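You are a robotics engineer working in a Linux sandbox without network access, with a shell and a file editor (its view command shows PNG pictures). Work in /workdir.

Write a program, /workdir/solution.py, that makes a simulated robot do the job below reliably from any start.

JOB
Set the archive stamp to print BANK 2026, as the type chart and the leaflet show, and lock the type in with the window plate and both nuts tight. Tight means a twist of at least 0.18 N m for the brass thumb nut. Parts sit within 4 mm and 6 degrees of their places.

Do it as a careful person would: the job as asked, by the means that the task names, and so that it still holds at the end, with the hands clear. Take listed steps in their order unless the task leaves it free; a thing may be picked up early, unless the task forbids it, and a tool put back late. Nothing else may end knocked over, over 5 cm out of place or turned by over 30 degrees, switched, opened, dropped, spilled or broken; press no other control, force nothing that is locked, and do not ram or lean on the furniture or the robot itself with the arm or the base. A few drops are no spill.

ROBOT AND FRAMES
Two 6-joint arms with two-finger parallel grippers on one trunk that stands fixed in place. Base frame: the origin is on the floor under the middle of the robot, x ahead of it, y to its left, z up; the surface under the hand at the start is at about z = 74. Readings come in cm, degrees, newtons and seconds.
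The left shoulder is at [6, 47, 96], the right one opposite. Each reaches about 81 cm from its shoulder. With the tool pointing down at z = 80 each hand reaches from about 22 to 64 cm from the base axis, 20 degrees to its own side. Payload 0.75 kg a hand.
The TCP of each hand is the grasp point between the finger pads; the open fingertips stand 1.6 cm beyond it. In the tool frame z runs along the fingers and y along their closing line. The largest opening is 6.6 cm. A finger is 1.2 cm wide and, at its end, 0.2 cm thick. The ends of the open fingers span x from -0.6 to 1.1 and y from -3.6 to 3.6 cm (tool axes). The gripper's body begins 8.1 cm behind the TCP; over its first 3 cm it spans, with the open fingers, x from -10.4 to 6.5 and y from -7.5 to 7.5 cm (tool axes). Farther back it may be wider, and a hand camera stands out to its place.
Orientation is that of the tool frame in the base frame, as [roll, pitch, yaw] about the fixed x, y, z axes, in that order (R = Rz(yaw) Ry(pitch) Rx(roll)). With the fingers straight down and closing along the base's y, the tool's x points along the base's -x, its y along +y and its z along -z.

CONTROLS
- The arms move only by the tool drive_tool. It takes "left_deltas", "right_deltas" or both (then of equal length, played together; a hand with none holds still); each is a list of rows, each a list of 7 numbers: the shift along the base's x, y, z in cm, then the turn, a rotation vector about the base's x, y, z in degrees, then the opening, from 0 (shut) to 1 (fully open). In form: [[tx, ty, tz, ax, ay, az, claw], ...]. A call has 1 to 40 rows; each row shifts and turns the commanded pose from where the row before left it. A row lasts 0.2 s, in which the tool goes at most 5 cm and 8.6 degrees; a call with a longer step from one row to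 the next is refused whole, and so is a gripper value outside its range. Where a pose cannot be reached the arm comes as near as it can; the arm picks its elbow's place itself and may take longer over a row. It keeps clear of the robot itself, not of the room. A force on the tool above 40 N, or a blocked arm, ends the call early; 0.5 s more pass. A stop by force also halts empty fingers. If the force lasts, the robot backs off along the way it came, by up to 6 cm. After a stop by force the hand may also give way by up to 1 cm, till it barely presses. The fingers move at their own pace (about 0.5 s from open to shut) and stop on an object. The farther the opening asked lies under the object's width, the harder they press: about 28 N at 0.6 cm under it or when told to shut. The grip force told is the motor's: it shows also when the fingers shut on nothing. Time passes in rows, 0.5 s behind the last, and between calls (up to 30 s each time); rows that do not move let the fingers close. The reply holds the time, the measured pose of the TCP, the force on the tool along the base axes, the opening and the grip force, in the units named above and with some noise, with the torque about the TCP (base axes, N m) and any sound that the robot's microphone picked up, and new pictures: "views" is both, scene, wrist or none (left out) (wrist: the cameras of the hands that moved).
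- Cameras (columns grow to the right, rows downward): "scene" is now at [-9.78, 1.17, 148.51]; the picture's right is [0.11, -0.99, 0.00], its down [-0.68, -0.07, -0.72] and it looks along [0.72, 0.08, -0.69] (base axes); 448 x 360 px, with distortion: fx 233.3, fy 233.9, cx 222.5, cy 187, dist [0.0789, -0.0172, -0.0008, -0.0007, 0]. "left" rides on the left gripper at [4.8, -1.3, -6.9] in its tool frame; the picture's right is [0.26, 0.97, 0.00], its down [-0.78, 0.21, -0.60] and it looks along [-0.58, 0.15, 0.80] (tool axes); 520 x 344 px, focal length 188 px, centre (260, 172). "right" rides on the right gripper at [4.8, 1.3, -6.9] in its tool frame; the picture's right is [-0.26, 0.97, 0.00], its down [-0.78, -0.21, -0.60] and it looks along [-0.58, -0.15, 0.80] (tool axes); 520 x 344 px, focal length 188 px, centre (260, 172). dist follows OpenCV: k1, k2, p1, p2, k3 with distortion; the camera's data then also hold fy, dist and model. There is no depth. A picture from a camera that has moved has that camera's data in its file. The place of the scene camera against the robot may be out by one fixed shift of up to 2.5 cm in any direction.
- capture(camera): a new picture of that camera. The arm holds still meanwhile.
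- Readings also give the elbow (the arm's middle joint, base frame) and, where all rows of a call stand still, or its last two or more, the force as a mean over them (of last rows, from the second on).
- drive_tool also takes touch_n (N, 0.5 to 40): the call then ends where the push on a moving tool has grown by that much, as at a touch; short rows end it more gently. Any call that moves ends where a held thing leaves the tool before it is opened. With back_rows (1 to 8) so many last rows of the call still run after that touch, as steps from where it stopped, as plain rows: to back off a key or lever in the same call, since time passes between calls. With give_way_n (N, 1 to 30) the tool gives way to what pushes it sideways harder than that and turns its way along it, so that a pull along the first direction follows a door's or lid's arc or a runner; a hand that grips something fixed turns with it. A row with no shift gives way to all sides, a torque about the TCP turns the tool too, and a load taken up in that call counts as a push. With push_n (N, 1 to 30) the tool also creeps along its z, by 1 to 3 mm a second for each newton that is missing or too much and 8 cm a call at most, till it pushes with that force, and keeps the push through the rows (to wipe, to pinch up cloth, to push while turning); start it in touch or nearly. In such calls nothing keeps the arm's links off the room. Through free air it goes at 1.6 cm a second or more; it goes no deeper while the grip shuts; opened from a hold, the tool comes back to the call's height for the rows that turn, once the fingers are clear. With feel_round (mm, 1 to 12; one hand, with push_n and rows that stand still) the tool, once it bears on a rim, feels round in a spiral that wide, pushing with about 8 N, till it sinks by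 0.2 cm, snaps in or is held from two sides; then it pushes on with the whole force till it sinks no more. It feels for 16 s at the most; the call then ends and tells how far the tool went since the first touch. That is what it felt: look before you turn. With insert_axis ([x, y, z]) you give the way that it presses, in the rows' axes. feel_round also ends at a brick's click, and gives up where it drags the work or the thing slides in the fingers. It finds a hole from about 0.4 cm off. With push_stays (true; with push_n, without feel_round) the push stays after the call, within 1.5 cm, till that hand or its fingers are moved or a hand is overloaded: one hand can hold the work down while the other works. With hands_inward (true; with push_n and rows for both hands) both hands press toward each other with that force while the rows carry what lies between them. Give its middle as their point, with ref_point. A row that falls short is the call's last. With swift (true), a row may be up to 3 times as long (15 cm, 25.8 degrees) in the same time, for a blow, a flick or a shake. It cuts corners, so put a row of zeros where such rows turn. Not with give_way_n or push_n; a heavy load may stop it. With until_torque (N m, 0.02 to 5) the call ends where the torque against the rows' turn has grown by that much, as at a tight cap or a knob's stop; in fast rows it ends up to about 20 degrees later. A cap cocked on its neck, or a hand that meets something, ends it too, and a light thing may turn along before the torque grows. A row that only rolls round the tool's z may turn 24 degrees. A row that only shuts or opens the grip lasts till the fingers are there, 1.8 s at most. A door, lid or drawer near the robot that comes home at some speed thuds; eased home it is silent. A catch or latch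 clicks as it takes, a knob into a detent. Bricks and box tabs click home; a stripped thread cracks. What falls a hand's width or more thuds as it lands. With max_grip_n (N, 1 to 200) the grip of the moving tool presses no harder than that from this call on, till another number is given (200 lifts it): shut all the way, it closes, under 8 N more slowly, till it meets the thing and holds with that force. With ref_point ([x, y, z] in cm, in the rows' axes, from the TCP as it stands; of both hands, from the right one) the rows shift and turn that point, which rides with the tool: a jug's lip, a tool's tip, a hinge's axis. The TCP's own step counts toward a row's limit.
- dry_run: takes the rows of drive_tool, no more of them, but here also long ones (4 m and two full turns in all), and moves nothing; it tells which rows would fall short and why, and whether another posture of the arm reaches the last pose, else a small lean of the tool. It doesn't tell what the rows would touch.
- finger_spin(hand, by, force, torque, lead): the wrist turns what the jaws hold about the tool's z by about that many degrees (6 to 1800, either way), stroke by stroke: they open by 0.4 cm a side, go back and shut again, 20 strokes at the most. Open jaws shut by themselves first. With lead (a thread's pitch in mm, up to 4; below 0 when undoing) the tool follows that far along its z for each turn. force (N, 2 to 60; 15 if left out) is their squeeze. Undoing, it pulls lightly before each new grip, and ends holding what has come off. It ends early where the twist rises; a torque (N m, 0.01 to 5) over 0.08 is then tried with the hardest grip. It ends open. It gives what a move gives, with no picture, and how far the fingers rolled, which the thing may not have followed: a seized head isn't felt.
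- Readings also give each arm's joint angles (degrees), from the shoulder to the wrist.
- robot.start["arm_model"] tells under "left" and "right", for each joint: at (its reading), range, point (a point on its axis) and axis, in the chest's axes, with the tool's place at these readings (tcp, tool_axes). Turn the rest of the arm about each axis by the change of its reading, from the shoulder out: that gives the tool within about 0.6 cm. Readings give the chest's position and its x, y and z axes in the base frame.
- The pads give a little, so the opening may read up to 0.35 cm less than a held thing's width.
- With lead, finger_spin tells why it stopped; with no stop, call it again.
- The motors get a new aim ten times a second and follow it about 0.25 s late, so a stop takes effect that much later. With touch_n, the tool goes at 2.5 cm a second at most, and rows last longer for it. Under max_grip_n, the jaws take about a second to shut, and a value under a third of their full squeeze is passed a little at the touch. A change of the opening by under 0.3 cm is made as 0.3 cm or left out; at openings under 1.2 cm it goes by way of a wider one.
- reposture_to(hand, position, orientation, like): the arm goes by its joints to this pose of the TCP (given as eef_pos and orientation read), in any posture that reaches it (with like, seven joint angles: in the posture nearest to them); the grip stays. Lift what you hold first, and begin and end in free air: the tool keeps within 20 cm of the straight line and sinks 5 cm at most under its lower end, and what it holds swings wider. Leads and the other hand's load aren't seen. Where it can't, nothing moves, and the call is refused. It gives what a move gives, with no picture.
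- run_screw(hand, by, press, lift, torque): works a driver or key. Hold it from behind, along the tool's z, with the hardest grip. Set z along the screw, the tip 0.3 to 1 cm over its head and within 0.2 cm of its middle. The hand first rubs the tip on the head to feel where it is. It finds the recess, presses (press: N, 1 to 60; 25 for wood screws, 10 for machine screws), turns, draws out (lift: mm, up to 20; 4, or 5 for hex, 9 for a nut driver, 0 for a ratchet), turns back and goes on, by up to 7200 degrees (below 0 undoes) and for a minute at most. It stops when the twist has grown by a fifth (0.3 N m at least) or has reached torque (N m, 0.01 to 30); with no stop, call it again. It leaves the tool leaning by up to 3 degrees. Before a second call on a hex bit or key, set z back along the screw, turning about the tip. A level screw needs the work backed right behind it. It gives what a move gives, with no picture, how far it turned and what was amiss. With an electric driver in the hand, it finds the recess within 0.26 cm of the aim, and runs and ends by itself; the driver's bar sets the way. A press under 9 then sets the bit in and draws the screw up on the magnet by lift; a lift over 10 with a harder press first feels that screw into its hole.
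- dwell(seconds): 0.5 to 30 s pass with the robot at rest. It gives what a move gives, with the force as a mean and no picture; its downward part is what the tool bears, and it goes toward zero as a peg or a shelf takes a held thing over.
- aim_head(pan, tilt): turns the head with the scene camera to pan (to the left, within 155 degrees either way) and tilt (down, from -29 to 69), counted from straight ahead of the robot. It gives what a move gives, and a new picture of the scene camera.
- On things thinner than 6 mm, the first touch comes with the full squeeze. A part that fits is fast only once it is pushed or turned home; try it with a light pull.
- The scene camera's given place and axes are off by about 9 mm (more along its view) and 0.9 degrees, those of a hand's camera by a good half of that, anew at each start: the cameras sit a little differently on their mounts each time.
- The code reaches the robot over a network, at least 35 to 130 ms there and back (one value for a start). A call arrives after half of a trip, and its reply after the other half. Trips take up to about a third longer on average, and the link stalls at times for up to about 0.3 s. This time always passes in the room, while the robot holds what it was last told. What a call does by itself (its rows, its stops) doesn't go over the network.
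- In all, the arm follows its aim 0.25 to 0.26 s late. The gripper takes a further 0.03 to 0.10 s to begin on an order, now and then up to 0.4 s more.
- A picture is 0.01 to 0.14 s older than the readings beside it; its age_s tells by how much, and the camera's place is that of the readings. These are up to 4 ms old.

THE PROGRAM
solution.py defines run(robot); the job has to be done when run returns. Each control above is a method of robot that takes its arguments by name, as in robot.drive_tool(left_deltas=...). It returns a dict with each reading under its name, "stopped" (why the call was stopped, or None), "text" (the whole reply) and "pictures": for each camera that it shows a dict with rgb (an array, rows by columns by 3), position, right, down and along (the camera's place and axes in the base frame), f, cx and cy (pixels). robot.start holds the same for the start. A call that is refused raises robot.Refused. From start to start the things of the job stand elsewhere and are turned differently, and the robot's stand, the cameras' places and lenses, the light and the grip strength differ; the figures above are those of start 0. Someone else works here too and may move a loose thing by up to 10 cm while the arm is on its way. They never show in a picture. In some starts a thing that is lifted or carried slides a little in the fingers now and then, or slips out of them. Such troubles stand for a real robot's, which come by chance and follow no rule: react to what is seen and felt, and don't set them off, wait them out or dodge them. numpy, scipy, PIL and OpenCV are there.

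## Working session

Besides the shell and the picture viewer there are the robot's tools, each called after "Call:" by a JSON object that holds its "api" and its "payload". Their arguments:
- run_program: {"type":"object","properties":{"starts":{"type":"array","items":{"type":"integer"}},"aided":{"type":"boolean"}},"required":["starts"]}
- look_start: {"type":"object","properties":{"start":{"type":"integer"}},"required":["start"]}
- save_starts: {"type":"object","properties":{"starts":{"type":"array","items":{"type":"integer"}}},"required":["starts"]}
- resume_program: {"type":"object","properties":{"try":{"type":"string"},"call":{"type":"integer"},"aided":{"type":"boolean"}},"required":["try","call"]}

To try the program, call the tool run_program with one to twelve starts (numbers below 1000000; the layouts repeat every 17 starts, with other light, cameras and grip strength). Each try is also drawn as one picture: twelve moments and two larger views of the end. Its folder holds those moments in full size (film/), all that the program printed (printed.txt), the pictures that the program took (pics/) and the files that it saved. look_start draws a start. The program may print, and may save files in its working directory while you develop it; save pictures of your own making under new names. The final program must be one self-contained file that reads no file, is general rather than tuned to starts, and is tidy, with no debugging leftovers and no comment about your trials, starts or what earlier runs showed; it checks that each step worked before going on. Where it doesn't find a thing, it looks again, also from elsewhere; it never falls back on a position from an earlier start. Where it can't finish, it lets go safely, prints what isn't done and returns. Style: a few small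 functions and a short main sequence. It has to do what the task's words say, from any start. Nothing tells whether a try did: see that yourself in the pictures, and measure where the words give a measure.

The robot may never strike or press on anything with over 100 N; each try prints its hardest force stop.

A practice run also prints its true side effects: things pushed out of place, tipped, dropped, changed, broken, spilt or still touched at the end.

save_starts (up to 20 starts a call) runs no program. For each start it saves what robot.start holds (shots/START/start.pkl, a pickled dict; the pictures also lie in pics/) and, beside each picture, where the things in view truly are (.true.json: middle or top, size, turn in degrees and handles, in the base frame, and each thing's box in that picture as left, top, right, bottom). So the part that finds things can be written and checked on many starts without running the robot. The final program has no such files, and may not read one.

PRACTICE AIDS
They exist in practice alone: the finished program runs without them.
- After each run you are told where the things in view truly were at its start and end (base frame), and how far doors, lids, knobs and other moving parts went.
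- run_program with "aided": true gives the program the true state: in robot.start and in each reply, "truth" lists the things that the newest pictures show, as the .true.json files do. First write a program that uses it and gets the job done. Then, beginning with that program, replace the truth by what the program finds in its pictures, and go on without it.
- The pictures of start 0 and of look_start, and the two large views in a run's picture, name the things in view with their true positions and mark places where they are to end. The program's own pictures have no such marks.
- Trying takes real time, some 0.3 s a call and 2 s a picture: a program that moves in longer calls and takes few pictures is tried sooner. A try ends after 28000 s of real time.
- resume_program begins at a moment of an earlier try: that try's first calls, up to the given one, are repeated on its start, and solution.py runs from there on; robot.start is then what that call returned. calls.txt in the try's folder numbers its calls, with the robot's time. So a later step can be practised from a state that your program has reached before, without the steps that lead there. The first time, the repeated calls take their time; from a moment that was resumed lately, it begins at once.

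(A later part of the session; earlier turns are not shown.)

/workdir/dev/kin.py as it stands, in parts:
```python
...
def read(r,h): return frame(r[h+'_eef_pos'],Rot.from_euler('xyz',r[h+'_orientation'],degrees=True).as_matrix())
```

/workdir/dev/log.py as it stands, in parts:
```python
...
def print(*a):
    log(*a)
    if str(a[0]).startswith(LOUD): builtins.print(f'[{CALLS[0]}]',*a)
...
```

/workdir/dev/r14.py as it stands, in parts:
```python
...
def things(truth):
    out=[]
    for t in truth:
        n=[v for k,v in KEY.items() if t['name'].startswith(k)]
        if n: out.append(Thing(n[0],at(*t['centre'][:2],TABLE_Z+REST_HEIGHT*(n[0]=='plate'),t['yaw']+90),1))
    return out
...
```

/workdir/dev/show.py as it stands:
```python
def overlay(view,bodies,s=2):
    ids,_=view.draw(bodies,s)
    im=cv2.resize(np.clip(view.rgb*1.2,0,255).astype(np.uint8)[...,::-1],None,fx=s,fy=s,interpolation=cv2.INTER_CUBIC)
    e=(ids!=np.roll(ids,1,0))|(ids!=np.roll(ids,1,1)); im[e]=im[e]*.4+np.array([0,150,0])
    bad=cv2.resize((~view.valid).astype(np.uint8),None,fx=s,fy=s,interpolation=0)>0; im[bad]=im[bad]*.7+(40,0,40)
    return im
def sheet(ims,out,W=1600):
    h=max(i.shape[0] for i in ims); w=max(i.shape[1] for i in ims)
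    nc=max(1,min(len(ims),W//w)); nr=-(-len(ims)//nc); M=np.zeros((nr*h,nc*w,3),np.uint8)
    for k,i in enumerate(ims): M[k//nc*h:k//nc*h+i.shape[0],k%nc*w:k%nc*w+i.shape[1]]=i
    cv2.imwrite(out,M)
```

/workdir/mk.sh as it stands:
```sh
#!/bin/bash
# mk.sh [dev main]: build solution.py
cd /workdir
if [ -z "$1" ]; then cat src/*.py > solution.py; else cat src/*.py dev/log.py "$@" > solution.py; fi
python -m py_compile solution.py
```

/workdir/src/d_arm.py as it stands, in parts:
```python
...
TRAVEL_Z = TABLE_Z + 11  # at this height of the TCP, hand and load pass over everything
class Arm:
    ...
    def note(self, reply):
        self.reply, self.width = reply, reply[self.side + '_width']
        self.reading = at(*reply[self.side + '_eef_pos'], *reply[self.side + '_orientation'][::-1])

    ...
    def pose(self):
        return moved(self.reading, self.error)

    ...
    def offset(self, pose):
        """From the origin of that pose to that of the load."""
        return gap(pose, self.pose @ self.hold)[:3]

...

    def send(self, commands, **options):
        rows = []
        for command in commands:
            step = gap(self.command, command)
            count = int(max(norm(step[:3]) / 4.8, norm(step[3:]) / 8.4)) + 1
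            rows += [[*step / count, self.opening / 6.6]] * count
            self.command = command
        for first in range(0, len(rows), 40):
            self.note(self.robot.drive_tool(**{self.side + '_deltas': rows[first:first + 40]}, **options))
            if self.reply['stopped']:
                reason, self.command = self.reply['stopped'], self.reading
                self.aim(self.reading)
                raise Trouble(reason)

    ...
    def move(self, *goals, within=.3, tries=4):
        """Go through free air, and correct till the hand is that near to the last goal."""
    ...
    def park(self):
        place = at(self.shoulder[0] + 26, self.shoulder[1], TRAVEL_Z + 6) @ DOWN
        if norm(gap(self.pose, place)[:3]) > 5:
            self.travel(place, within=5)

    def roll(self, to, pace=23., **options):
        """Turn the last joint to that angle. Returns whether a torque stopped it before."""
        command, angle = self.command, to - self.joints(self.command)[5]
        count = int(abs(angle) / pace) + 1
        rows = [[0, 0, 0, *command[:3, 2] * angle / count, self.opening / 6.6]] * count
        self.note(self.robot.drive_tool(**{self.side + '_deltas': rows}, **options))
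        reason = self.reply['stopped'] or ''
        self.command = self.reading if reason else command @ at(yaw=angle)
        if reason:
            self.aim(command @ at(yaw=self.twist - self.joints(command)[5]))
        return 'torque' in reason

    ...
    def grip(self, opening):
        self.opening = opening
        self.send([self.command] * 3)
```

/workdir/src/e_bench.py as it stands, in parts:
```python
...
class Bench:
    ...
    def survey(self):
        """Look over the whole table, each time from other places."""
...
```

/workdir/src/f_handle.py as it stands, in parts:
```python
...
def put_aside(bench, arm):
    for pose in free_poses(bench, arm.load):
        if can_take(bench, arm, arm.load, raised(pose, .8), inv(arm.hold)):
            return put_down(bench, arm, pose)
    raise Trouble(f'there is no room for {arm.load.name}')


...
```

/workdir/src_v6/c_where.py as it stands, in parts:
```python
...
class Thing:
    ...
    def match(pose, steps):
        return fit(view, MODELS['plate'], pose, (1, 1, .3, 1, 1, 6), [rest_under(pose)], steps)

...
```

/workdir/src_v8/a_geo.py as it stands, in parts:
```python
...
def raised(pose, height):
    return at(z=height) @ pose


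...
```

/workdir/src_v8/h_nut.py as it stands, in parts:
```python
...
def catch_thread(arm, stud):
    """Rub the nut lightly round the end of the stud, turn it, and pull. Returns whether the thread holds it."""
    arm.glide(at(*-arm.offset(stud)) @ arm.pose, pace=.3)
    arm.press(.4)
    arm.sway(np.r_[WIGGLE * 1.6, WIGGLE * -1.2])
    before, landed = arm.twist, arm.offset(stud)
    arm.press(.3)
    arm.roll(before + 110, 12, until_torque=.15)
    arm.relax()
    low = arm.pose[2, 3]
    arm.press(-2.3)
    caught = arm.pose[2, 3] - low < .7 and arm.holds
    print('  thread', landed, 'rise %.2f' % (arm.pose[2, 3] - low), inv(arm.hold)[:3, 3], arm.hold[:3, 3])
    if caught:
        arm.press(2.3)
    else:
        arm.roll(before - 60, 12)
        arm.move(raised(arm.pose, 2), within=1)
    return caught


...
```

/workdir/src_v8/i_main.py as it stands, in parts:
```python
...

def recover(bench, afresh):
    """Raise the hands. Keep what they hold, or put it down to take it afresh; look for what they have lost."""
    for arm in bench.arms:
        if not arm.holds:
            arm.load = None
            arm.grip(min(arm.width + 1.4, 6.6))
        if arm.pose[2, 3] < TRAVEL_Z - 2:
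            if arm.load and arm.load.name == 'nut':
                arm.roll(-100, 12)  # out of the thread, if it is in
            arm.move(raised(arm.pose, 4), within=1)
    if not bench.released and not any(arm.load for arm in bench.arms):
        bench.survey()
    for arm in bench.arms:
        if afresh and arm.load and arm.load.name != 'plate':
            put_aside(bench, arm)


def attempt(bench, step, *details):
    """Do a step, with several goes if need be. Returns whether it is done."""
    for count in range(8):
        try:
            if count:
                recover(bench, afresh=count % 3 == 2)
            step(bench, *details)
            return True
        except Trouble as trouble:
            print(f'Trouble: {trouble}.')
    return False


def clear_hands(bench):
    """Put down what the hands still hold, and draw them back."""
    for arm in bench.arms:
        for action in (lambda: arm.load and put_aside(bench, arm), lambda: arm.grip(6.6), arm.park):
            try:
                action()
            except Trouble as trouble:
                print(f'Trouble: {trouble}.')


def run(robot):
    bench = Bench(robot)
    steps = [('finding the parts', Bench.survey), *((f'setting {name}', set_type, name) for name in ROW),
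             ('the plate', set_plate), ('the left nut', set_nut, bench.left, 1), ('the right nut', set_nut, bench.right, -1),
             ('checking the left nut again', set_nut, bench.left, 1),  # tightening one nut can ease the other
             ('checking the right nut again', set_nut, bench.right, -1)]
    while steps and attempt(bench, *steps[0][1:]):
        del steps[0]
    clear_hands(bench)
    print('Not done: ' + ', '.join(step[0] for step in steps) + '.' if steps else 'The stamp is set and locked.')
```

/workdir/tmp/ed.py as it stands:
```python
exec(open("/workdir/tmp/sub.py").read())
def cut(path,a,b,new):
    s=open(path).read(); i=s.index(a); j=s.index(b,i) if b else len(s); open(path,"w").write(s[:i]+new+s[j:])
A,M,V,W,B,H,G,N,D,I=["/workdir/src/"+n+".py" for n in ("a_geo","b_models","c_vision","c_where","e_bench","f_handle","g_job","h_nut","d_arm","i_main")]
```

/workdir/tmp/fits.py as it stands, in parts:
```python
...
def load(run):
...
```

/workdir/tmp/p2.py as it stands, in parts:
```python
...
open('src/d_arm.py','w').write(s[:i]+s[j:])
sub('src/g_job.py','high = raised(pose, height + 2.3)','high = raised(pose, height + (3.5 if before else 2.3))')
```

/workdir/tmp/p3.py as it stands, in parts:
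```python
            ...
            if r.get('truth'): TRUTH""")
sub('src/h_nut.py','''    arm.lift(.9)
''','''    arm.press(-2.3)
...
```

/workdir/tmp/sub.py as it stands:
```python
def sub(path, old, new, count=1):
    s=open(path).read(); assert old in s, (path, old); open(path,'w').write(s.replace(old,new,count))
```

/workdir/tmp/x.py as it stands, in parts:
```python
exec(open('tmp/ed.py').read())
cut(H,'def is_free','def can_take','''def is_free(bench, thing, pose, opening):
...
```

```bash
cd /workdir && cat > tmp/e.py <<'E'
exec(open('tmp/ed.py').read())
sub(D,'''    def send(self, commands, **options):
        rows = []
''','''    def drive(self, rows, **options):
        """Play the rows. Returns why they did not run to their end, or an empty text."""
        try:
            self.note(self.robot.drive_tool(**{self.side + '_deltas': rows}, **options))
        except self.robot.Refused as refusal:
            return f'refused: {refusal}'
        return self.reply['stopped'] or ''

    def send(self, commands):
        rows = []
''')
sub(D,'''            self.note(self.robot.drive_tool(**{self.side + '_deltas': rows[first:first + 40]}, **options))
            if self.reply['stopped']:
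                reason, self.command = self.reply['stopped'], self.reading
''','''            reason = self.drive(rows[first:first + 40])
            if reason:
                self.command = self.reading
''')
sub(D,'''        rows = [[0, 0, 0, *command[:3, 2] * angle / count, self.opening / 6.6]] * count
        self.note(self.robot.drive_tool(**{self.side + '_deltas': rows}, **options))
        reason = self.reply['stopped'] or ''
''','''        reason = self.drive([[0, 0, 0, *command[:3, 2] * angle / count, self.opening / 6.6]] * count, **options)
''')
cut(I,'def recover(bench, afresh):','def attempt(','''def raise_hands(bench):
    """Open the hands that hold nothing, and lift both clear of the things."""
    for arm in bench.arms:
        if not arm.holds:
            arm.load = None
            arm.grip(min(arm.width + 1.4, 6.6))
        if arm.pose[2, 3] < TRAVEL_Z - 2:
            if arm.load and arm.load.name == 'nut':
                arm.roll(-100, 12)  # out of the thread, if it is in
            arm.move(raised(arm.pose, 4), within=1)


def recover(bench, afresh):
    """Keep what the hands hold, or put it down to take it afresh; look for what they have lost."""
    raise_hands(bench)
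    if not bench.released and not any(arm.load for arm in bench.arms):
        bench.survey()
    for arm in bench.arms:
        if afresh and arm.load and arm.load.name != 'plate':
            put_aside(bench, arm)


''')
cut(I,'def clear_hands(bench):','def run(','''def clear_hands(bench):
    """Put down what the hands still hold, and draw them back."""
    raise_hands(bench)
    for arm in bench.arms:
        if arm.load:
            put_aside(bench, arm)
        arm.park()


''')
sub(I,'''    clear_hands(bench)
    print(''','''    if not attempt(bench, clear_hands):
        steps.append(('clearing the hands',))
    print(''')
E
python tmp/e.py && cat src/i_main.py && rm -rf src_v9 && cp -r src src_v9 && python - <<'E'
import re
for p in ('src/g_job.py','src/h_nut.py'):
    s=open(p).read()
    s=''.join(l for l in s.splitlines(True) if not re.match(r'\s*print\(',l))
    s=s.replace("    before, landed = arm.twist, arm.offset(stud)\n","    before = arm.twist\n")
    open(p,'w').write(s)
E
diff -r src_v9 src | grep '^[<>]' | cut -c1-140; grep -n "print(" src/*.py
```

```text
# ---------------------------------------------------------------- the job

def raise_hands(bench):
    """Open the hands that hold nothing, and lift both clear of the things."""
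    for arm in bench.arms:
        if not arm.holds:
            arm.load = None
            arm.grip(min(arm.width + 1.4, 6.6))
        if arm.pose[2, 3] < TRAVEL_Z - 2:
            if arm.load and arm.load.name == 'nut':
                arm.roll(-100, 12)  # out of the thread, if it is in
            arm.move(raised(arm.pose, 4), within=1)


def recover(bench, afresh):
    """Keep what the hands hold, or put it down to take it afresh; look for what they have lost."""
    raise_hands(bench)
    if not bench.released and not any(arm.load for arm in bench.arms):
        bench.survey()
    for arm in bench.arms:
        if afresh and arm.load and arm.load.name != 'plate':
            put_aside(bench, arm)


def attempt(bench, step, *details):
    """Do a step, with several goes if need be. Returns whether it is done."""
    for count in range(8):
        try:
            if count:
                recover(bench, afresh=count % 3 == 2)
            step(bench, *details)
            return True
        except Trouble as trouble:
            print(f'Trouble: {trouble}.')
    return False


def clear_hands(bench):
    """Put down what the hands still hold, and draw them back."""
    raise_hands(bench)
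    for arm in bench.arms:
        if arm.load:
            put_aside(bench, arm)
        arm.park()


def run(robot):
    bench = Bench(robot)
    steps = [('finding the parts', Bench.survey), *((f'setting {name}', set_type, name) for name in ROW),
             ('the plate', set_plate), ('the left nut', set_nut, bench.left, 1), ('the right nut', set_nut, bench.right, -1),
             ('checking the left nut again', set_nut, bench.left, 1),  # tightening one nut can ease the other
             ('checking the right nut again', set_nut, bench.right, -1)]
    while steps and attempt(bench, *steps[0][1:]):
        del steps[0]
    if not attempt(bench, clear_hands):
        steps.append(('clearing the hands',))
    print('Not done: ' + ', '.join(step[0] for step in steps) + '.' if steps else 'The stamp is set and locked.')
<     print('SET', thing.name, '%.2f' % score, gap(seat, thing.pose))
<         print('  drift %.2f %.2f' % (gap(left_at, thing.pose)[1], bench.drift))
<         print('  type', np.array([x, y, z, tilt]), np.array([x, y, z]) + arm.offset(piece(x, y, z, tilt)))
<     print('  above %.2f' % above)
<         print('  plate', np.array(way), gap(plate(0, 0, 0), arm.pose @ arm.hold))
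<         print('  wiggled', arm.offset(plate(0, 0, 0)))
<         print('  NUT', red / blue, pose[2, 3] - NUT_SEAT)
<     before, landed = arm.twist, arm.offset(stud)
>     before = arm.twist
<     print('  thread', landed, 'rise %.2f' % (arm.pose[2, 3] - low), inv(arm.hold)[:3, 3], arm.hold[:3, 3])
<     print('  collar %.3f' % (collar - top))
<     print('  nut %.2f' % score, gap(nut.pose, seen)[:3], miss(), arm.width)
<     print('  wring', np.array(torques), arm.reply[arm.side + '_grasp_force'])
<             print('  stroke', bears, '%.0f %.2f' % (arm.twist, height))
src/i_main.py:36:            print(f'Trouble: {trouble}.')
src/i_main.py:59:    print('Not done: ' + ', '.join(step[0] for step in steps) + '.' if steps else 'The stamp is set and locked.')
```

```bash
cd /workdir && ./mk.sh && python - <<'E'
import ast,collections,re
s=open('solution.py').read(); t=ast.parse(s)
loads=collections.Counter(n.id for n in ast.walk(t) if isinstance(n,ast.Name) and isinstance(n.ctx,ast.Load))
attrs=collections.Counter(n.attr for n in ast.walk(t) if isinstance(n,ast.Attribute) and isinstance(n.ctx,ast.Load))
for n in ast.walk(t):
    if isinstance(n,(ast.FunctionDef,ast.ClassDef)) and not loads[n.name] and not attrs[n.name] and not n.name.startswith('__'): print('unused def',n.name)
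    if isinstance(n,ast.Attribute) and isinstance(n.ctx,ast.Store) and not attrs[n.attr]: print('unused attr',n.attr)
for n in t.body:
    if isinstance(n,ast.Assign):
        for x in ast.walk(n):
            if isinstance(x,ast.Name) and isinstance(x.ctx,ast.Store) and not loads[x.id]: print('unused global',x.id)
for f in ast.walk(t):
    if isinstance(f,ast.FunctionDef):
        L={n.id for n in ast.walk(f) if isinstance(n,ast.Name) and isinstance(n.ctx,ast.Load)}
        S={n.id for n in ast.walk(f) if isinstance(n,ast.Name) and isinstance(n.ctx,ast.Store)}|{a.arg for a in f.args.args}
        u=S-L-{'_','self'}
        if u: print('unused local',f.name,u)
print(len(s.splitlines()),'lines; longest',max(map(len,s.splitlines())))
print(sorted(((f.end_lineno-f.lineno+1,f.name) for f in ast.walk(t) if isinstance(f,ast.FunctionDef)),reverse=True)[:8])
print(re.findall(r'open\(|pickle|truth|debug',s))
E
grep -n "#" solution.py | grep -v "# ------" | sed 's/.*  # /# /' | cut -c1-140; head -12 solution.py
```

```text
unused def run
1416 lines; longest 132
[(39, 'lower_plate'), (29, 'check_seated'), (25, 'insert_type'), (25, 'draw'), (25, 'compare'), (23, 'sight'), (23, 'regrip_nut'), (20, 'move')]
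[]
68:# Origins lie in the middle of the underside; x points to the back, y to the left.
# the channel in the block
# the mirrored faces of the type, as pairs of y and x in tenths of a millimetre
# rounded edges make it look a little smaller
# brightness and two colour differences
# of the part of the table that the hands can reach
# how far a thing's guessed pose may be off
# the least score of a match that counts, where a thing is expected and where it is not
# the last close look at it on the table
# at this height of the TCP, hand and load pass over everything
# from the pose that is read to the pose that the camera shows
# the thing in the fingers, and its pose in the tool frame
# the earlier command stands
# how much farther left in the channel the type ends up than the hand's camera tells
# a part that was let go on the block and has not been checked yet
# from close by, one rail is easily taken for another
# over the row, the edge of a type is easily taken for the window's end
# it is dim between the fingers and shows little more than its outline
# x and z of the front edge of the plate that the arms stand on
# where the finger pads hold a thing, in its frame
# off its middle, so that the camera sees an end of the window from above
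# something may be in the way there
# from the right end of the channel
# its height shows best from the front
# N m: the twist asked for, and the wrist's own friction
# the open fingers sweep past the end of the plate
# a whole number of the nut's twelve flats back
# out of the thread, if it is in
# tightening one nut can ease the other
import itertools

import cv2
import numpy as np
from numpy.linalg import inv, norm
from scipy.spatial.transform import Rotation

TABLE_Z = 74.


class Trouble(Exception):
    """A step did not work out; the message says why."""
```

```bash
cd /workdir && ls && head -30 solution.py && wc -l solution.py && cat mk.sh
```

```text
__pycache__
dev
mk.sh
pics
res.sh
runs
shots
solution.py
src
src_v1
src_v2
src_v3
src_v4
src_v5
src_v6
src_v7
src_v8
src_v9
start0
tmp
import itertools

import cv2
import numpy as np
from numpy.linalg import inv, norm
from scipy.spatial.transform import Rotation

TABLE_Z = 74.


class Trouble(Exception):
    """A step did not work out; the message says why."""


# ---------------------------------------------------------------- poses (4 x 4, cm and degrees)

def turn(vector):
    return Rotation.from_rotvec(vector, degrees=True).as_matrix()


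def frame(place=(0, 0, 0), axes=np.eye(3)):
    pose = np.eye(4)
    pose[:3, :3], pose[:3, 3] = axes, place
    return pose


def at(x=0., y=0., z=0., yaw=0., pitch=0., roll=0.):
    return frame((x, y, z), turn((0, 0, yaw)) @ turn((0, pitch, 0)) @ turn((roll, 0, 0)))


1416 solution.py
#!/bin/bash
# mk.sh [dev main]: build solution.py
cd /workdir
if [ -z "$1" ]; then cat src/*.py > solution.py; else cat src/*.py dev/log.py "$@" > solution.py; fi
python -m py_compile solution.py
```

```bash
cd /workdir && ls src && python - <<'E'
p='src/a_geo.py'
s=open(p).read()
if not s.startswith('"""'):
    s='"""Sets the archive stamp to print BANK 2026 and locks the type in with the window plate and both nuts."""\n'+s
open(p,'w').write(s)
E
./mk.sh && head -8 solution.py && tail -120 solution.py && md5sum solution.py
```

```text
a_geo.py
b_models.py
c_vision.py
c_where.py
d_arm.py
e_bench.py
f_handle.py
g_job.py
h_nut.py
i_main.py
"""Sets the archive stamp to print BANK 2026 and locks the type in with the window plate and both nuts."""
import itertools

import cv2
import numpy as np
from numpy.linalg import inv, norm
from scipy.spatial.transform import Rotation

    arm.align(view, frame(seen[:3, 3]), frame(nut.pose[:3, 3]))
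    for _ in range(7):
        if abs(miss()).max() > .16 and (abs(miss()) < (1, 1, 2)).all():
            arm.nudge(np.clip(miss() * .8, -.4, .4))
    if abs(miss()).max() > .35:
        raise Trouble('the fingers do not get round the nut')
    arm.grip(0)
    if not is_gripped(arm):
        raise Trouble('the fingers missed the nut')


def is_gripped(arm):
    return 2.34 < arm.width < 2.7


def wring_nut(bench, arm, nut):
    """Turn the nut on in small steps, till it is amply tight or the fingers slip. Returns the greatest torque met."""
    regrip_nut(bench, arm, nut, -25)
    torques = []
    for angle in range(-20, 16, 5):
        arm.roll(angle, 3)
        torques.append(-arm.reading[:3, 2] @ arm.reply[arm.side + '_torque'])
        if torques[-1] > TIGHT + .06 or not is_gripped(arm):
            break
    return max(torques)


def tighten_nut(bench, arm, nut):
    """Run the nut down in long strokes till it bears on the plate, then wring it till it is tight twice in a row."""
    torque, bears = 0, nut.pose[2, 3] < NUT_SEAT + .2
    for _ in range(18):
        if bears:
            before, torque = torque, wring_nut(bench, arm, nut)
            if min(before, torque) > TIGHT:
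                return
            bears = torque > .16
        else:
            regrip_nut(bench, arm, nut, -165)  # a whole number of the nut's twelve flats back
            height = max(nut.pose[2, 3] - NUT_SEAT, 0)
            bears = arm.roll(165, 23 if height > .3 else 10, until_torque=.13)
            nut.pose = raised(nut.pose, -min((arm.twist + 165) / 360 * PITCH, height))
    raise Trouble('the nut does not get tight')


def set_nut(bench, arm, side):
    """Screw a nut onto the stud on that side, unless one is there, and make it tight."""
    stud = bench.block.pose @ at(0, side * STUD_Y, STUD_TOP)
    nut = None if arm.load else nut_on(bench, arm, stud)
    if not nut:
        start_nut(bench, arm, stud)
        nut = nut_on(bench, arm, stud)
    if not nut:
        raise Trouble('the nut has not stayed on its stud')
    arm.opening = 3.8
    arm.move(frame((*stud[:2, 3], NUT_SEAT + .6), leaning(arm, stud)[:3, :3]) @ at(z=-1.6), within=.2)
    arm.relax()
    tighten_nut(bench, arm, nut)
    leave_nut(arm)
    nut = nut_on(bench, arm, stud)
    if not nut or nut.pose[2, 3] > NUT_SEAT + .4:
        raise Trouble('the nut does not sit on the plate')


# ---------------------------------------------------------------- the job

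def raise_hands(bench):
    """Open the hands that hold nothing, and lift both clear of the things."""
    for arm in bench.arms:
        if not arm.holds:
            arm.load = None
            arm.grip(min(arm.width + 1.4, 6.6))
        if arm.pose[2, 3] < TRAVEL_Z - 2:
            if arm.load and arm.load.name == 'nut':
                arm.roll(-100, 12)  # out of the thread, if it is in
            arm.move(raised(arm.pose, 4), within=1)


def recover(bench, afresh):
    """Keep what the hands hold, or put it down to take it afresh; look for what they have lost."""
    raise_hands(bench)
    if not bench.released and not any(arm.load for arm in bench.arms):
        bench.survey()
    for arm in bench.arms:
        if afresh and arm.load and arm.load.name != 'plate':
            put_aside(bench, arm)


def attempt(bench, step, *details):
    """Do a step, with several goes if need be. Returns whether it is done."""
    for count in range(8):
        try:
            if count:
                recover(bench, afresh=count % 3 == 2)
            step(bench, *details)
            return True
        except Trouble as trouble:
            print(f'Trouble: {trouble}.')
    return False


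def clear_hands(bench):
    """Put down what the hands still hold, and draw them back."""
    raise_hands(bench)
    for arm in bench.arms:
        if arm.load:
            put_aside(bench, arm)
        arm.park()


def run(robot):
    bench = Bench(robot)
    steps = [('finding the parts', Bench.survey), *((f'setting {name}', set_type, name) for name in ROW),
             ('the plate', set_plate), ('the left nut', set_nut, bench.left, 1), ('the right nut', set_nut, bench.right, -1),
             ('checking the left nut again', set_nut, bench.left, 1),  # tightening one nut can ease the other
             ('checking the right nut again', set_nut, bench.right, -1)]
    while steps and attempt(bench, *steps[0][1:]):
        del steps[0]
    if not attempt(bench, clear_hands):
        steps.append(('clearing the hands',))
    print('Not done: ' + ', '.join(step[0] for step in steps) + '.' if steps else 'The stamp is set and locked.')
6e3fb9daba178d65cecf5f285b2154bf  solution.py
```

Call:
{"api": "run_program", "payload": {"starts": [129,130,131,132,133,134]}}

```text
start 129: the program ran to its end; ended at 1176 s after 633 calls; force stops 0; side effects: none; picture: runs/075_start129/film.png
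truly, at the start (base frame, cm): letter b type middle [48.8, 36.4, 75.3], turned -120.0 degrees; letter a type middle [30.3, -8.2, 75.3], turned -102.0 degrees; letter n type middle [35.3, 44.3, 75.3], turned -64.0 degrees; letter k type middle [38.1, -17.7, 75.3], turned -94.0 degrees; type spacer middle [32.7, 18.3, 75.0], turned -79.0 degrees; figure two type middle [43.0, -20.1, 75.3], turned -107.0 degrees; figure nought type middle [38.2, 27.2, 75.3], turned -92.0 degrees; figure two type middle [59.3, 41.1, 75.3], turned -73.0 degrees; figure six type middle [42.3, -11.3, 75.3], turned -74.0 degrees; window plate middle [56.0, 25.1, 75.5], turned -94.0 degrees; brass thumb nut middle [53.0, 0.0, 74.5], turned 109.0 degrees; brass thumb nut middle [58.2, -22.4, 74.5], turned 98.0 degrees; stamp block middle [45.0, 10.0, 76.6], turned -90.0 degrees; figure five type middle [43.0, 36.5, 75.3], turned -86.0 degrees; letter x type middle [49.0, -16.5, 75.3], turned -97.0 degrees; plate rest middle [56.0, 25.1, 74.6], turned -94.0 degrees
truly, at the end (base frame, cm): letter b type middle [44.9, 3.4, 78.3], turned -90.0 degrees; letter a type middle [44.9, 5.2, 78.3], turned -90.0 degrees; letter n type middle [44.9, 7.1, 78.3], turned -90.0 degrees; letter k type middle [44.9, 9.0, 78.3], turned -90.0 degrees; figure two type middle [44.9, 14.8, 78.3], turned -90.0 degrees; figure nought type middle [44.9, 13.2, 78.3], turned -90.0 degrees; figure two type middle [44.9, 11.6, 78.3], turned -90.0 degrees; figure six type middle [44.9, 16.4, 78.3], turned -90.0 degrees; window plate middle [45.0, 10.0, 78.0], turned -90.0 degrees; brass thumb nut middle [44.9, 21.2, 78.7], turned 23.0 degrees; brass thumb nut middle [44.9, -1.4, 78.7], turned 136.0 degrees; figure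 five type middle [43.0, 36.5, 75.3], turned -86.0 degrees; plate rest middle [56.0, 25.1, 74.6], turned -94.0 degrees; letter x type middle [49.0, -16.5, 75.3], turned -97.0 degrees; stamp block middle [44.9, 9.9, 76.6], turned -90.0 degrees
Trouble: the fingers missed N.
The stamp is set and locked.

start 130: the program ran to its end; ended at 1171 s after 579 calls; force stops 0; side effects: none; picture: runs/075_start130/film.png
truly, at the start (base frame, cm): letter b type middle [48.1, 36.4, 75.3], turned -86.0 degrees; letter a type middle [29.6, 0.2, 75.3], turned -66.0 degrees; letter n type middle [34.2, 33.6, 75.3], turned -56.0 degrees; letter k type middle [58.2, -21.8, 75.3], turned -125.0 degrees; type spacer middle [40.0, 29.8, 75.0], turned -89.0 degrees; figure two type middle [34.7, -15.5, 75.3], turned -102.0 degrees; figure nought type middle [48.6, 32.5, 75.3], turned -95.0 degrees; figure two type middle [39.9, 46.5, 75.3], turned -118.0 degrees; figure six type middle [41.9, -9.0, 75.3], turned -102.0 degrees; window plate middle [56.7, 33.7, 75.5], turned -96.0 degrees; brass thumb nut middle [53.5, -3.9, 74.5], turned 110.0 degrees; brass thumb nut middle [67.7, -12.5, 74.5], turned 126.0 degrees; figure five type middle [43.0, 36.5, 75.3], turned -86.0 degrees; plate rest middle [56.7, 33.7, 74.6], turned -96.0 degrees; stamp block middle [45.0, 10.0, 76.6], turned -90.0 degrees; letter x type middle [49.0, -16.5, 75.3], turned -97.0 degrees
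truly, at the end (base frame, cm): letter b type middle [44.9, 3.4, 78.3], turned -90.0 degrees; letter a type middle [44.9, 5.2, 78.3], turned -90.0 degrees; letter n type middle [45.0, 7.1, 78.3], turned -90.0 degrees; letter k type middle [45.0, 9.0, 78.3], turned -90.0 degrees; figure two type middle [45.0, 14.9, 78.3], turned -90.0 degrees; figure nought type middle [45.0, 13.3, 78.3], turned -90.0 degrees; figure two type middle [45.0, 11.7, 78.3], turned -90.0 degrees; figure six type middle [45.0, 16.5, 78.3], turned -90.0 degrees; window plate middle [45.0, 10.0, 78.0], turned -90.0 degrees; brass thumb nut middle [45.0, 21.3, 78.7], turned 116.0 degrees; brass thumb nut middle [44.9, -1.3, 78.7], turned 131.0 degrees; figure five type middle [43.0, 36.5, 75.3], turned -86.0 degrees; plate rest middle [56.7, 33.7, 74.6], turned -96.0 degrees; letter x type middle [49.0, -16.5, 75.3], turned -97.0 degrees; stamp block middle [45.0, 10.0, 76.6], turned -90.0 degrees
The stamp is set and locked.

start 131: the program ran to its end; ended at 1207 s after 630 calls; force stops 0; side effects: none; picture: runs/075_start131/film.png
truly, at the start (base frame, cm): letter b type middle [38.1, 27.5, 75.3], turned -95.0 degrees; letter a type middle [38.6, -10.0, 75.3], turned -121.0 degrees; letter n type middle [46.3, 47.0, 75.3], turned -112.0 degrees; letter k type middle [60.0, -18.2, 75.3], turned -68.0 degrees; type spacer middle [33.1, 31.7, 75.0], turned -107.0 degrees; figure two type middle [43.7, -19.8, 75.3], turned -88.0 degrees; figure nought type middle [51.0, 32.8, 75.3], turned -77.0 degrees; figure two type middle [36.4, 45.8, 75.3], turned -70.0 degrees; figure six type middle [55.7, -10.0, 75.3], turned -101.0 degrees; window plate middle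 [61.0, 25.3, 75.5], turned -73.0 degrees; brass thumb nut middle [61.7, -6.1, 74.5], turned 118.0 degrees; brass thumb nut middle [54.2, -18.8, 74.5], turned 69.0 degrees; stamp block middle [45.0, 10.0, 76.6], turned -90.0 degrees; letter x type middle [49.0, -16.5, 75.3], turned -97.0 degrees; figure five type middle [43.0, 36.5, 75.3], turned -86.0 degrees; plate rest middle [61.0, 25.3, 74.6], turned -73.0 degrees
truly, at the end (base frame, cm): letter b type middle [44.9, 3.4, 78.3], turned -90.0 degrees; letter a type middle [44.9, 5.3, 78.3], turned -90.0 degrees; letter n type middle [44.9, 7.1, 78.3], turned -90.0 degrees; letter k type middle [44.9, 9.0, 78.3], turned -90.0 degrees; figure two type middle [45.0, 14.9, 78.3], turned -90.0 degrees; figure nought type middle [45.0, 13.3, 78.3], turned -90.0 degrees; figure two type middle [44.9, 11.7, 78.3], turned -90.0 degrees; figure six type middle [45.0, 16.5, 78.3], turned -90.0 degrees; window plate middle [45.0, 10.1, 78.0], turned -90.0 degrees; brass thumb nut middle [45.0, 21.3, 78.7], turned 37.0 degrees; brass thumb nut middle [44.9, -1.3, 78.7], turned 92.0 degrees; figure five type middle [43.0, 36.5, 75.3], turned -86.0 degrees; letter x type middle [49.0, -16.5, 75.3], turned -97.0 degrees; plate rest middle [61.0, 25.3, 74.6], turned -73.0 degrees; stamp block middle [45.0, 10.0, 76.6], turned -90.0 degrees
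Trouble: stopped in row 1 (right hand): the held thing left the tool; the commanded pose is now the measured one.
The stamp is set and locked.

start 132: the program ran to its end; ended at 1128 s after 591 calls; force stops 0; side effects: none; picture: runs/075_start132/film.png
truly, at the start (base frame, cm): letter b type middle [49.1, 37.5, 75.3], turned -95.0 degrees; letter a type middle [29.4, -5.6, 75.3], turned -90.0 degrees; letter n type middle [35.8, 31.5, 75.3], turned -112.0 degrees; letter k type middle [37.4, -8.9, 75.3], turned -117.0 degrees; type spacer middle [33.3, 26.7, 75.0], turned -97.0 degrees; figure two type middle [39.4, -17.0, 75.3], turned -83.0 degrees; figure nought type middle [37.0, 19.7, 75.3], turned -124.0 degrees; figure two type middle [40.2, 45.6, 75.3], turned -67.0 degrees; figure six type middle [51.6, -5.4, 75.3], turned -121.0 degrees; window plate middle [57.6, 39.4, 75.5], turned -101.0 degrees; brass thumb nut middle [56.0, -10.6, 74.5], turned 88.0 degrees; brass thumb nut middle [55.8, -20.8, 74.5], turned 67.0 degrees; stamp block middle [45.0, 10.0, 76.6], turned -90.0 degrees; figure five type middle [43.0, 36.5, 75.3], turned -86.0 degrees; letter x type middle [49.0, -16.5, 75.3], turned -97.0 degrees; plate rest middle [57.6, 39.4, 74.6], turned -101.0 degrees
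truly, at the end (base frame, cm): letter a type middle [44.9, 5.2, 78.3], turned -90.0 degrees; figure six type middle [44.9, 16.4, 78.3], turned -90.0 degrees; window plate middle [45.0, 10.0, 78.0], turned -90.0 degrees; brass thumb nut middle [45.0, 21.2, 78.7], turned 1.0 degrees; brass thumb nut middle [44.9, -1.4, 78.7], turned 104.0 degrees; figure five type middle [43.0, 36.5, 75.3], turned -86.0 degrees; plate rest middle [57.6, 39.4, 74.6], turned -101.0 degrees; letter x type middle [49.0, -16.5, 75.3], turned -97.0 degrees; stamp block middle [45.0, 9.9, 76.6], turned -90.0 degrees
The stamp is set and locked.

start 133: the program ran to its end; ended at 1357 s after 720 calls; force stops 0; side effects: none; picture: runs/075_start133/film.png
truly, at the start (base frame, cm): letter b type middle [50.6, 36.4, 75.3], turned -99.0 degrees; letter a type middle [36.5, -4.0, 75.3], turned -97.0 degrees; letter n type middle [35.4, 45.1, 75.3], turned -115.0 degrees; letter k type middle [58.5, -13.8, 75.3], turned -89.0 degrees; type spacer middle [46.2, 30.7, 75.0], turned -59.0 degrees; figure two type middle [43.6, -20.7, 75.3], turned -134.0 degrees; figure nought type middle [37.2, 21.6, 75.3], turned -110.0 degrees; figure two type middle [48.5, 40.9, 75.3], turned -76.0 degrees; figure six type middle [53.4, -10.7, 75.3], turned -112.0 degrees; window plate middle [59.4, 35.7, 75.5], turned -97.0 degrees; brass thumb nut middle [58.1, -4.7, 74.5], turned 58.0 degrees; brass thumb nut middle [58.8, -18.5, 74.5], turned 67.0 degrees; stamp block middle [45.0, 10.0, 76.6], turned -90.0 degrees; letter x type middle [49.0, -16.5, 75.3], turned -97.0 degrees; figure five type middle [43.0, 36.5, 75.3], turned -86.0 degrees; plate rest middle [59.4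, 35.7, 74.6], turned -97.0 degrees
truly, at the end (base frame, cm): letter a type middle [44.9, 5.3, 78.3], turned -90.0 degrees; figure six type middle [45.0, 16.5, 78.3], turned -90.0 degrees; window plate middle [44.9, 10.1, 78.0], turned -90.0 degrees; brass thumb nut middle [45.0, 21.3, 78.7], turned -30.0 degrees; brass thumb nut middle [45.0, -1.3, 78.7], turned 141.0 degrees; figure five type middle [43.0, 36.5, 75.3], turned -86.0 degrees; plate rest middle [59.4, 35.7, 74.6], turned -97.0 degrees; letter x type middle [49.0, -16.5, 75.3], turned -97.0 degrees; stamp block middle [45.0, 10.0, 76.6], turned -90.0 degrees
Trouble: stopped in row 4 (right hand): the held thing left the tool; the commanded pose is now the measured one.
The stamp is set and locked.

start 134: the program ran to its end; ended at 1014 s after 610 calls; force stops 0; side effects: none; picture: runs/075_start134/film.png
truly, at the start (base frame, cm): letter b type middle [52.8, 36.7, 75.3], turned -98.0 degrees; letter a type middle [41.4, -9.6, 75.3], turned -89.0 degrees; letter n type middle [36.5, 31.2, 75.3], turned -120.0 degrees; letter k type middle [44.2, -26.0, 75.3], turned -61.0 degrees; type spacer middle [35.9, 26.6, 75.0], turned -103.0 degrees; figure two type middle [50.0, -19.9, 75.3], turned -89.0 degrees; figure nought type middle [52.4, 28.5, 75.3], turned -65.0 degrees; figure two type middle [42.9, 40.6, 75.3], turned -91.0 degrees; figure six type middle [53.6, -4.8, 75.3], turned -61.0 degrees; window plate middle [61.8, 27.9, 75.5], turned -100.0 degrees; brass thumb nut middle [53.5, 0.4, 74.5], turned 121.0 degrees; brass thumb nut middle [57.9, -18.8, 74.5], turned 84.0 degrees; stamp block middle [45.0, 10.0, 76.6], turned -90.0 degrees; letter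 x type middle [49.0, -16.5, 75.3], turned -97.0 degrees; figure five type middle [43.0, 36.5, 75.3], turned -86.0 degrees; plate rest middle [61.8, 27.9, 74.6], turned -100.0 degrees
truly, at the end (base frame, cm): letter b type middle [44.9, 3.3, 78.3], turned -90.0 degrees; letter a type middle [44.9, 5.2, 78.3], turned -90.0 degrees; letter n type middle [44.9, 7.1, 78.3], turned -90.0 degrees; letter k type middle [44.9, 8.9, 78.3], turned -90.0 degrees; type spacer middle [44.9, 10.3, 78.0], turned -90.0 degrees; figure two type middle [45.0, 14.8, 78.3], turned -90.0 degrees; figure nought type middle [45.0, 13.2, 78.3], turned -90.0 degrees; figure two type middle [45.0, 11.6, 78.3], turned -90.0 degrees; figure six type middle [45.0, 16.4, 78.3], turned -90.0 degrees; window plate middle [63.6, 27.5, 75.5], turned -101.0 degrees; brass thumb nut middle [53.5, 0.4, 74.5], turned 121.0 degrees; brass thumb nut middle [57.9, -18.8, 74.5], turned 84.0 degrees; figure five type middle [43.0, 36.5, 75.3], turned -86.0 degrees; letter x type middle [49.0, -16.5, 75.3], turned -97.0 degrees; plate rest middle [61.9, 27.8, 74.6], turned -100.0 degrees; stamp block middle [44.9, 9.9, 76.6], turned -90.0 degrees
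Trouble: the fingers missed plate.
Trouble: plate is out of reach.
Trouble: plate is out of reach.
Trouble: plate is out of reach.
Trouble: plate is out of reach.
Trouble: plate is out of reach.
Trouble: plate is out of reach.
Trouble: plate is out of reach.
Not done: the plate, the left nut, the right nut, checking the left nut again, checking the right nut again.
```

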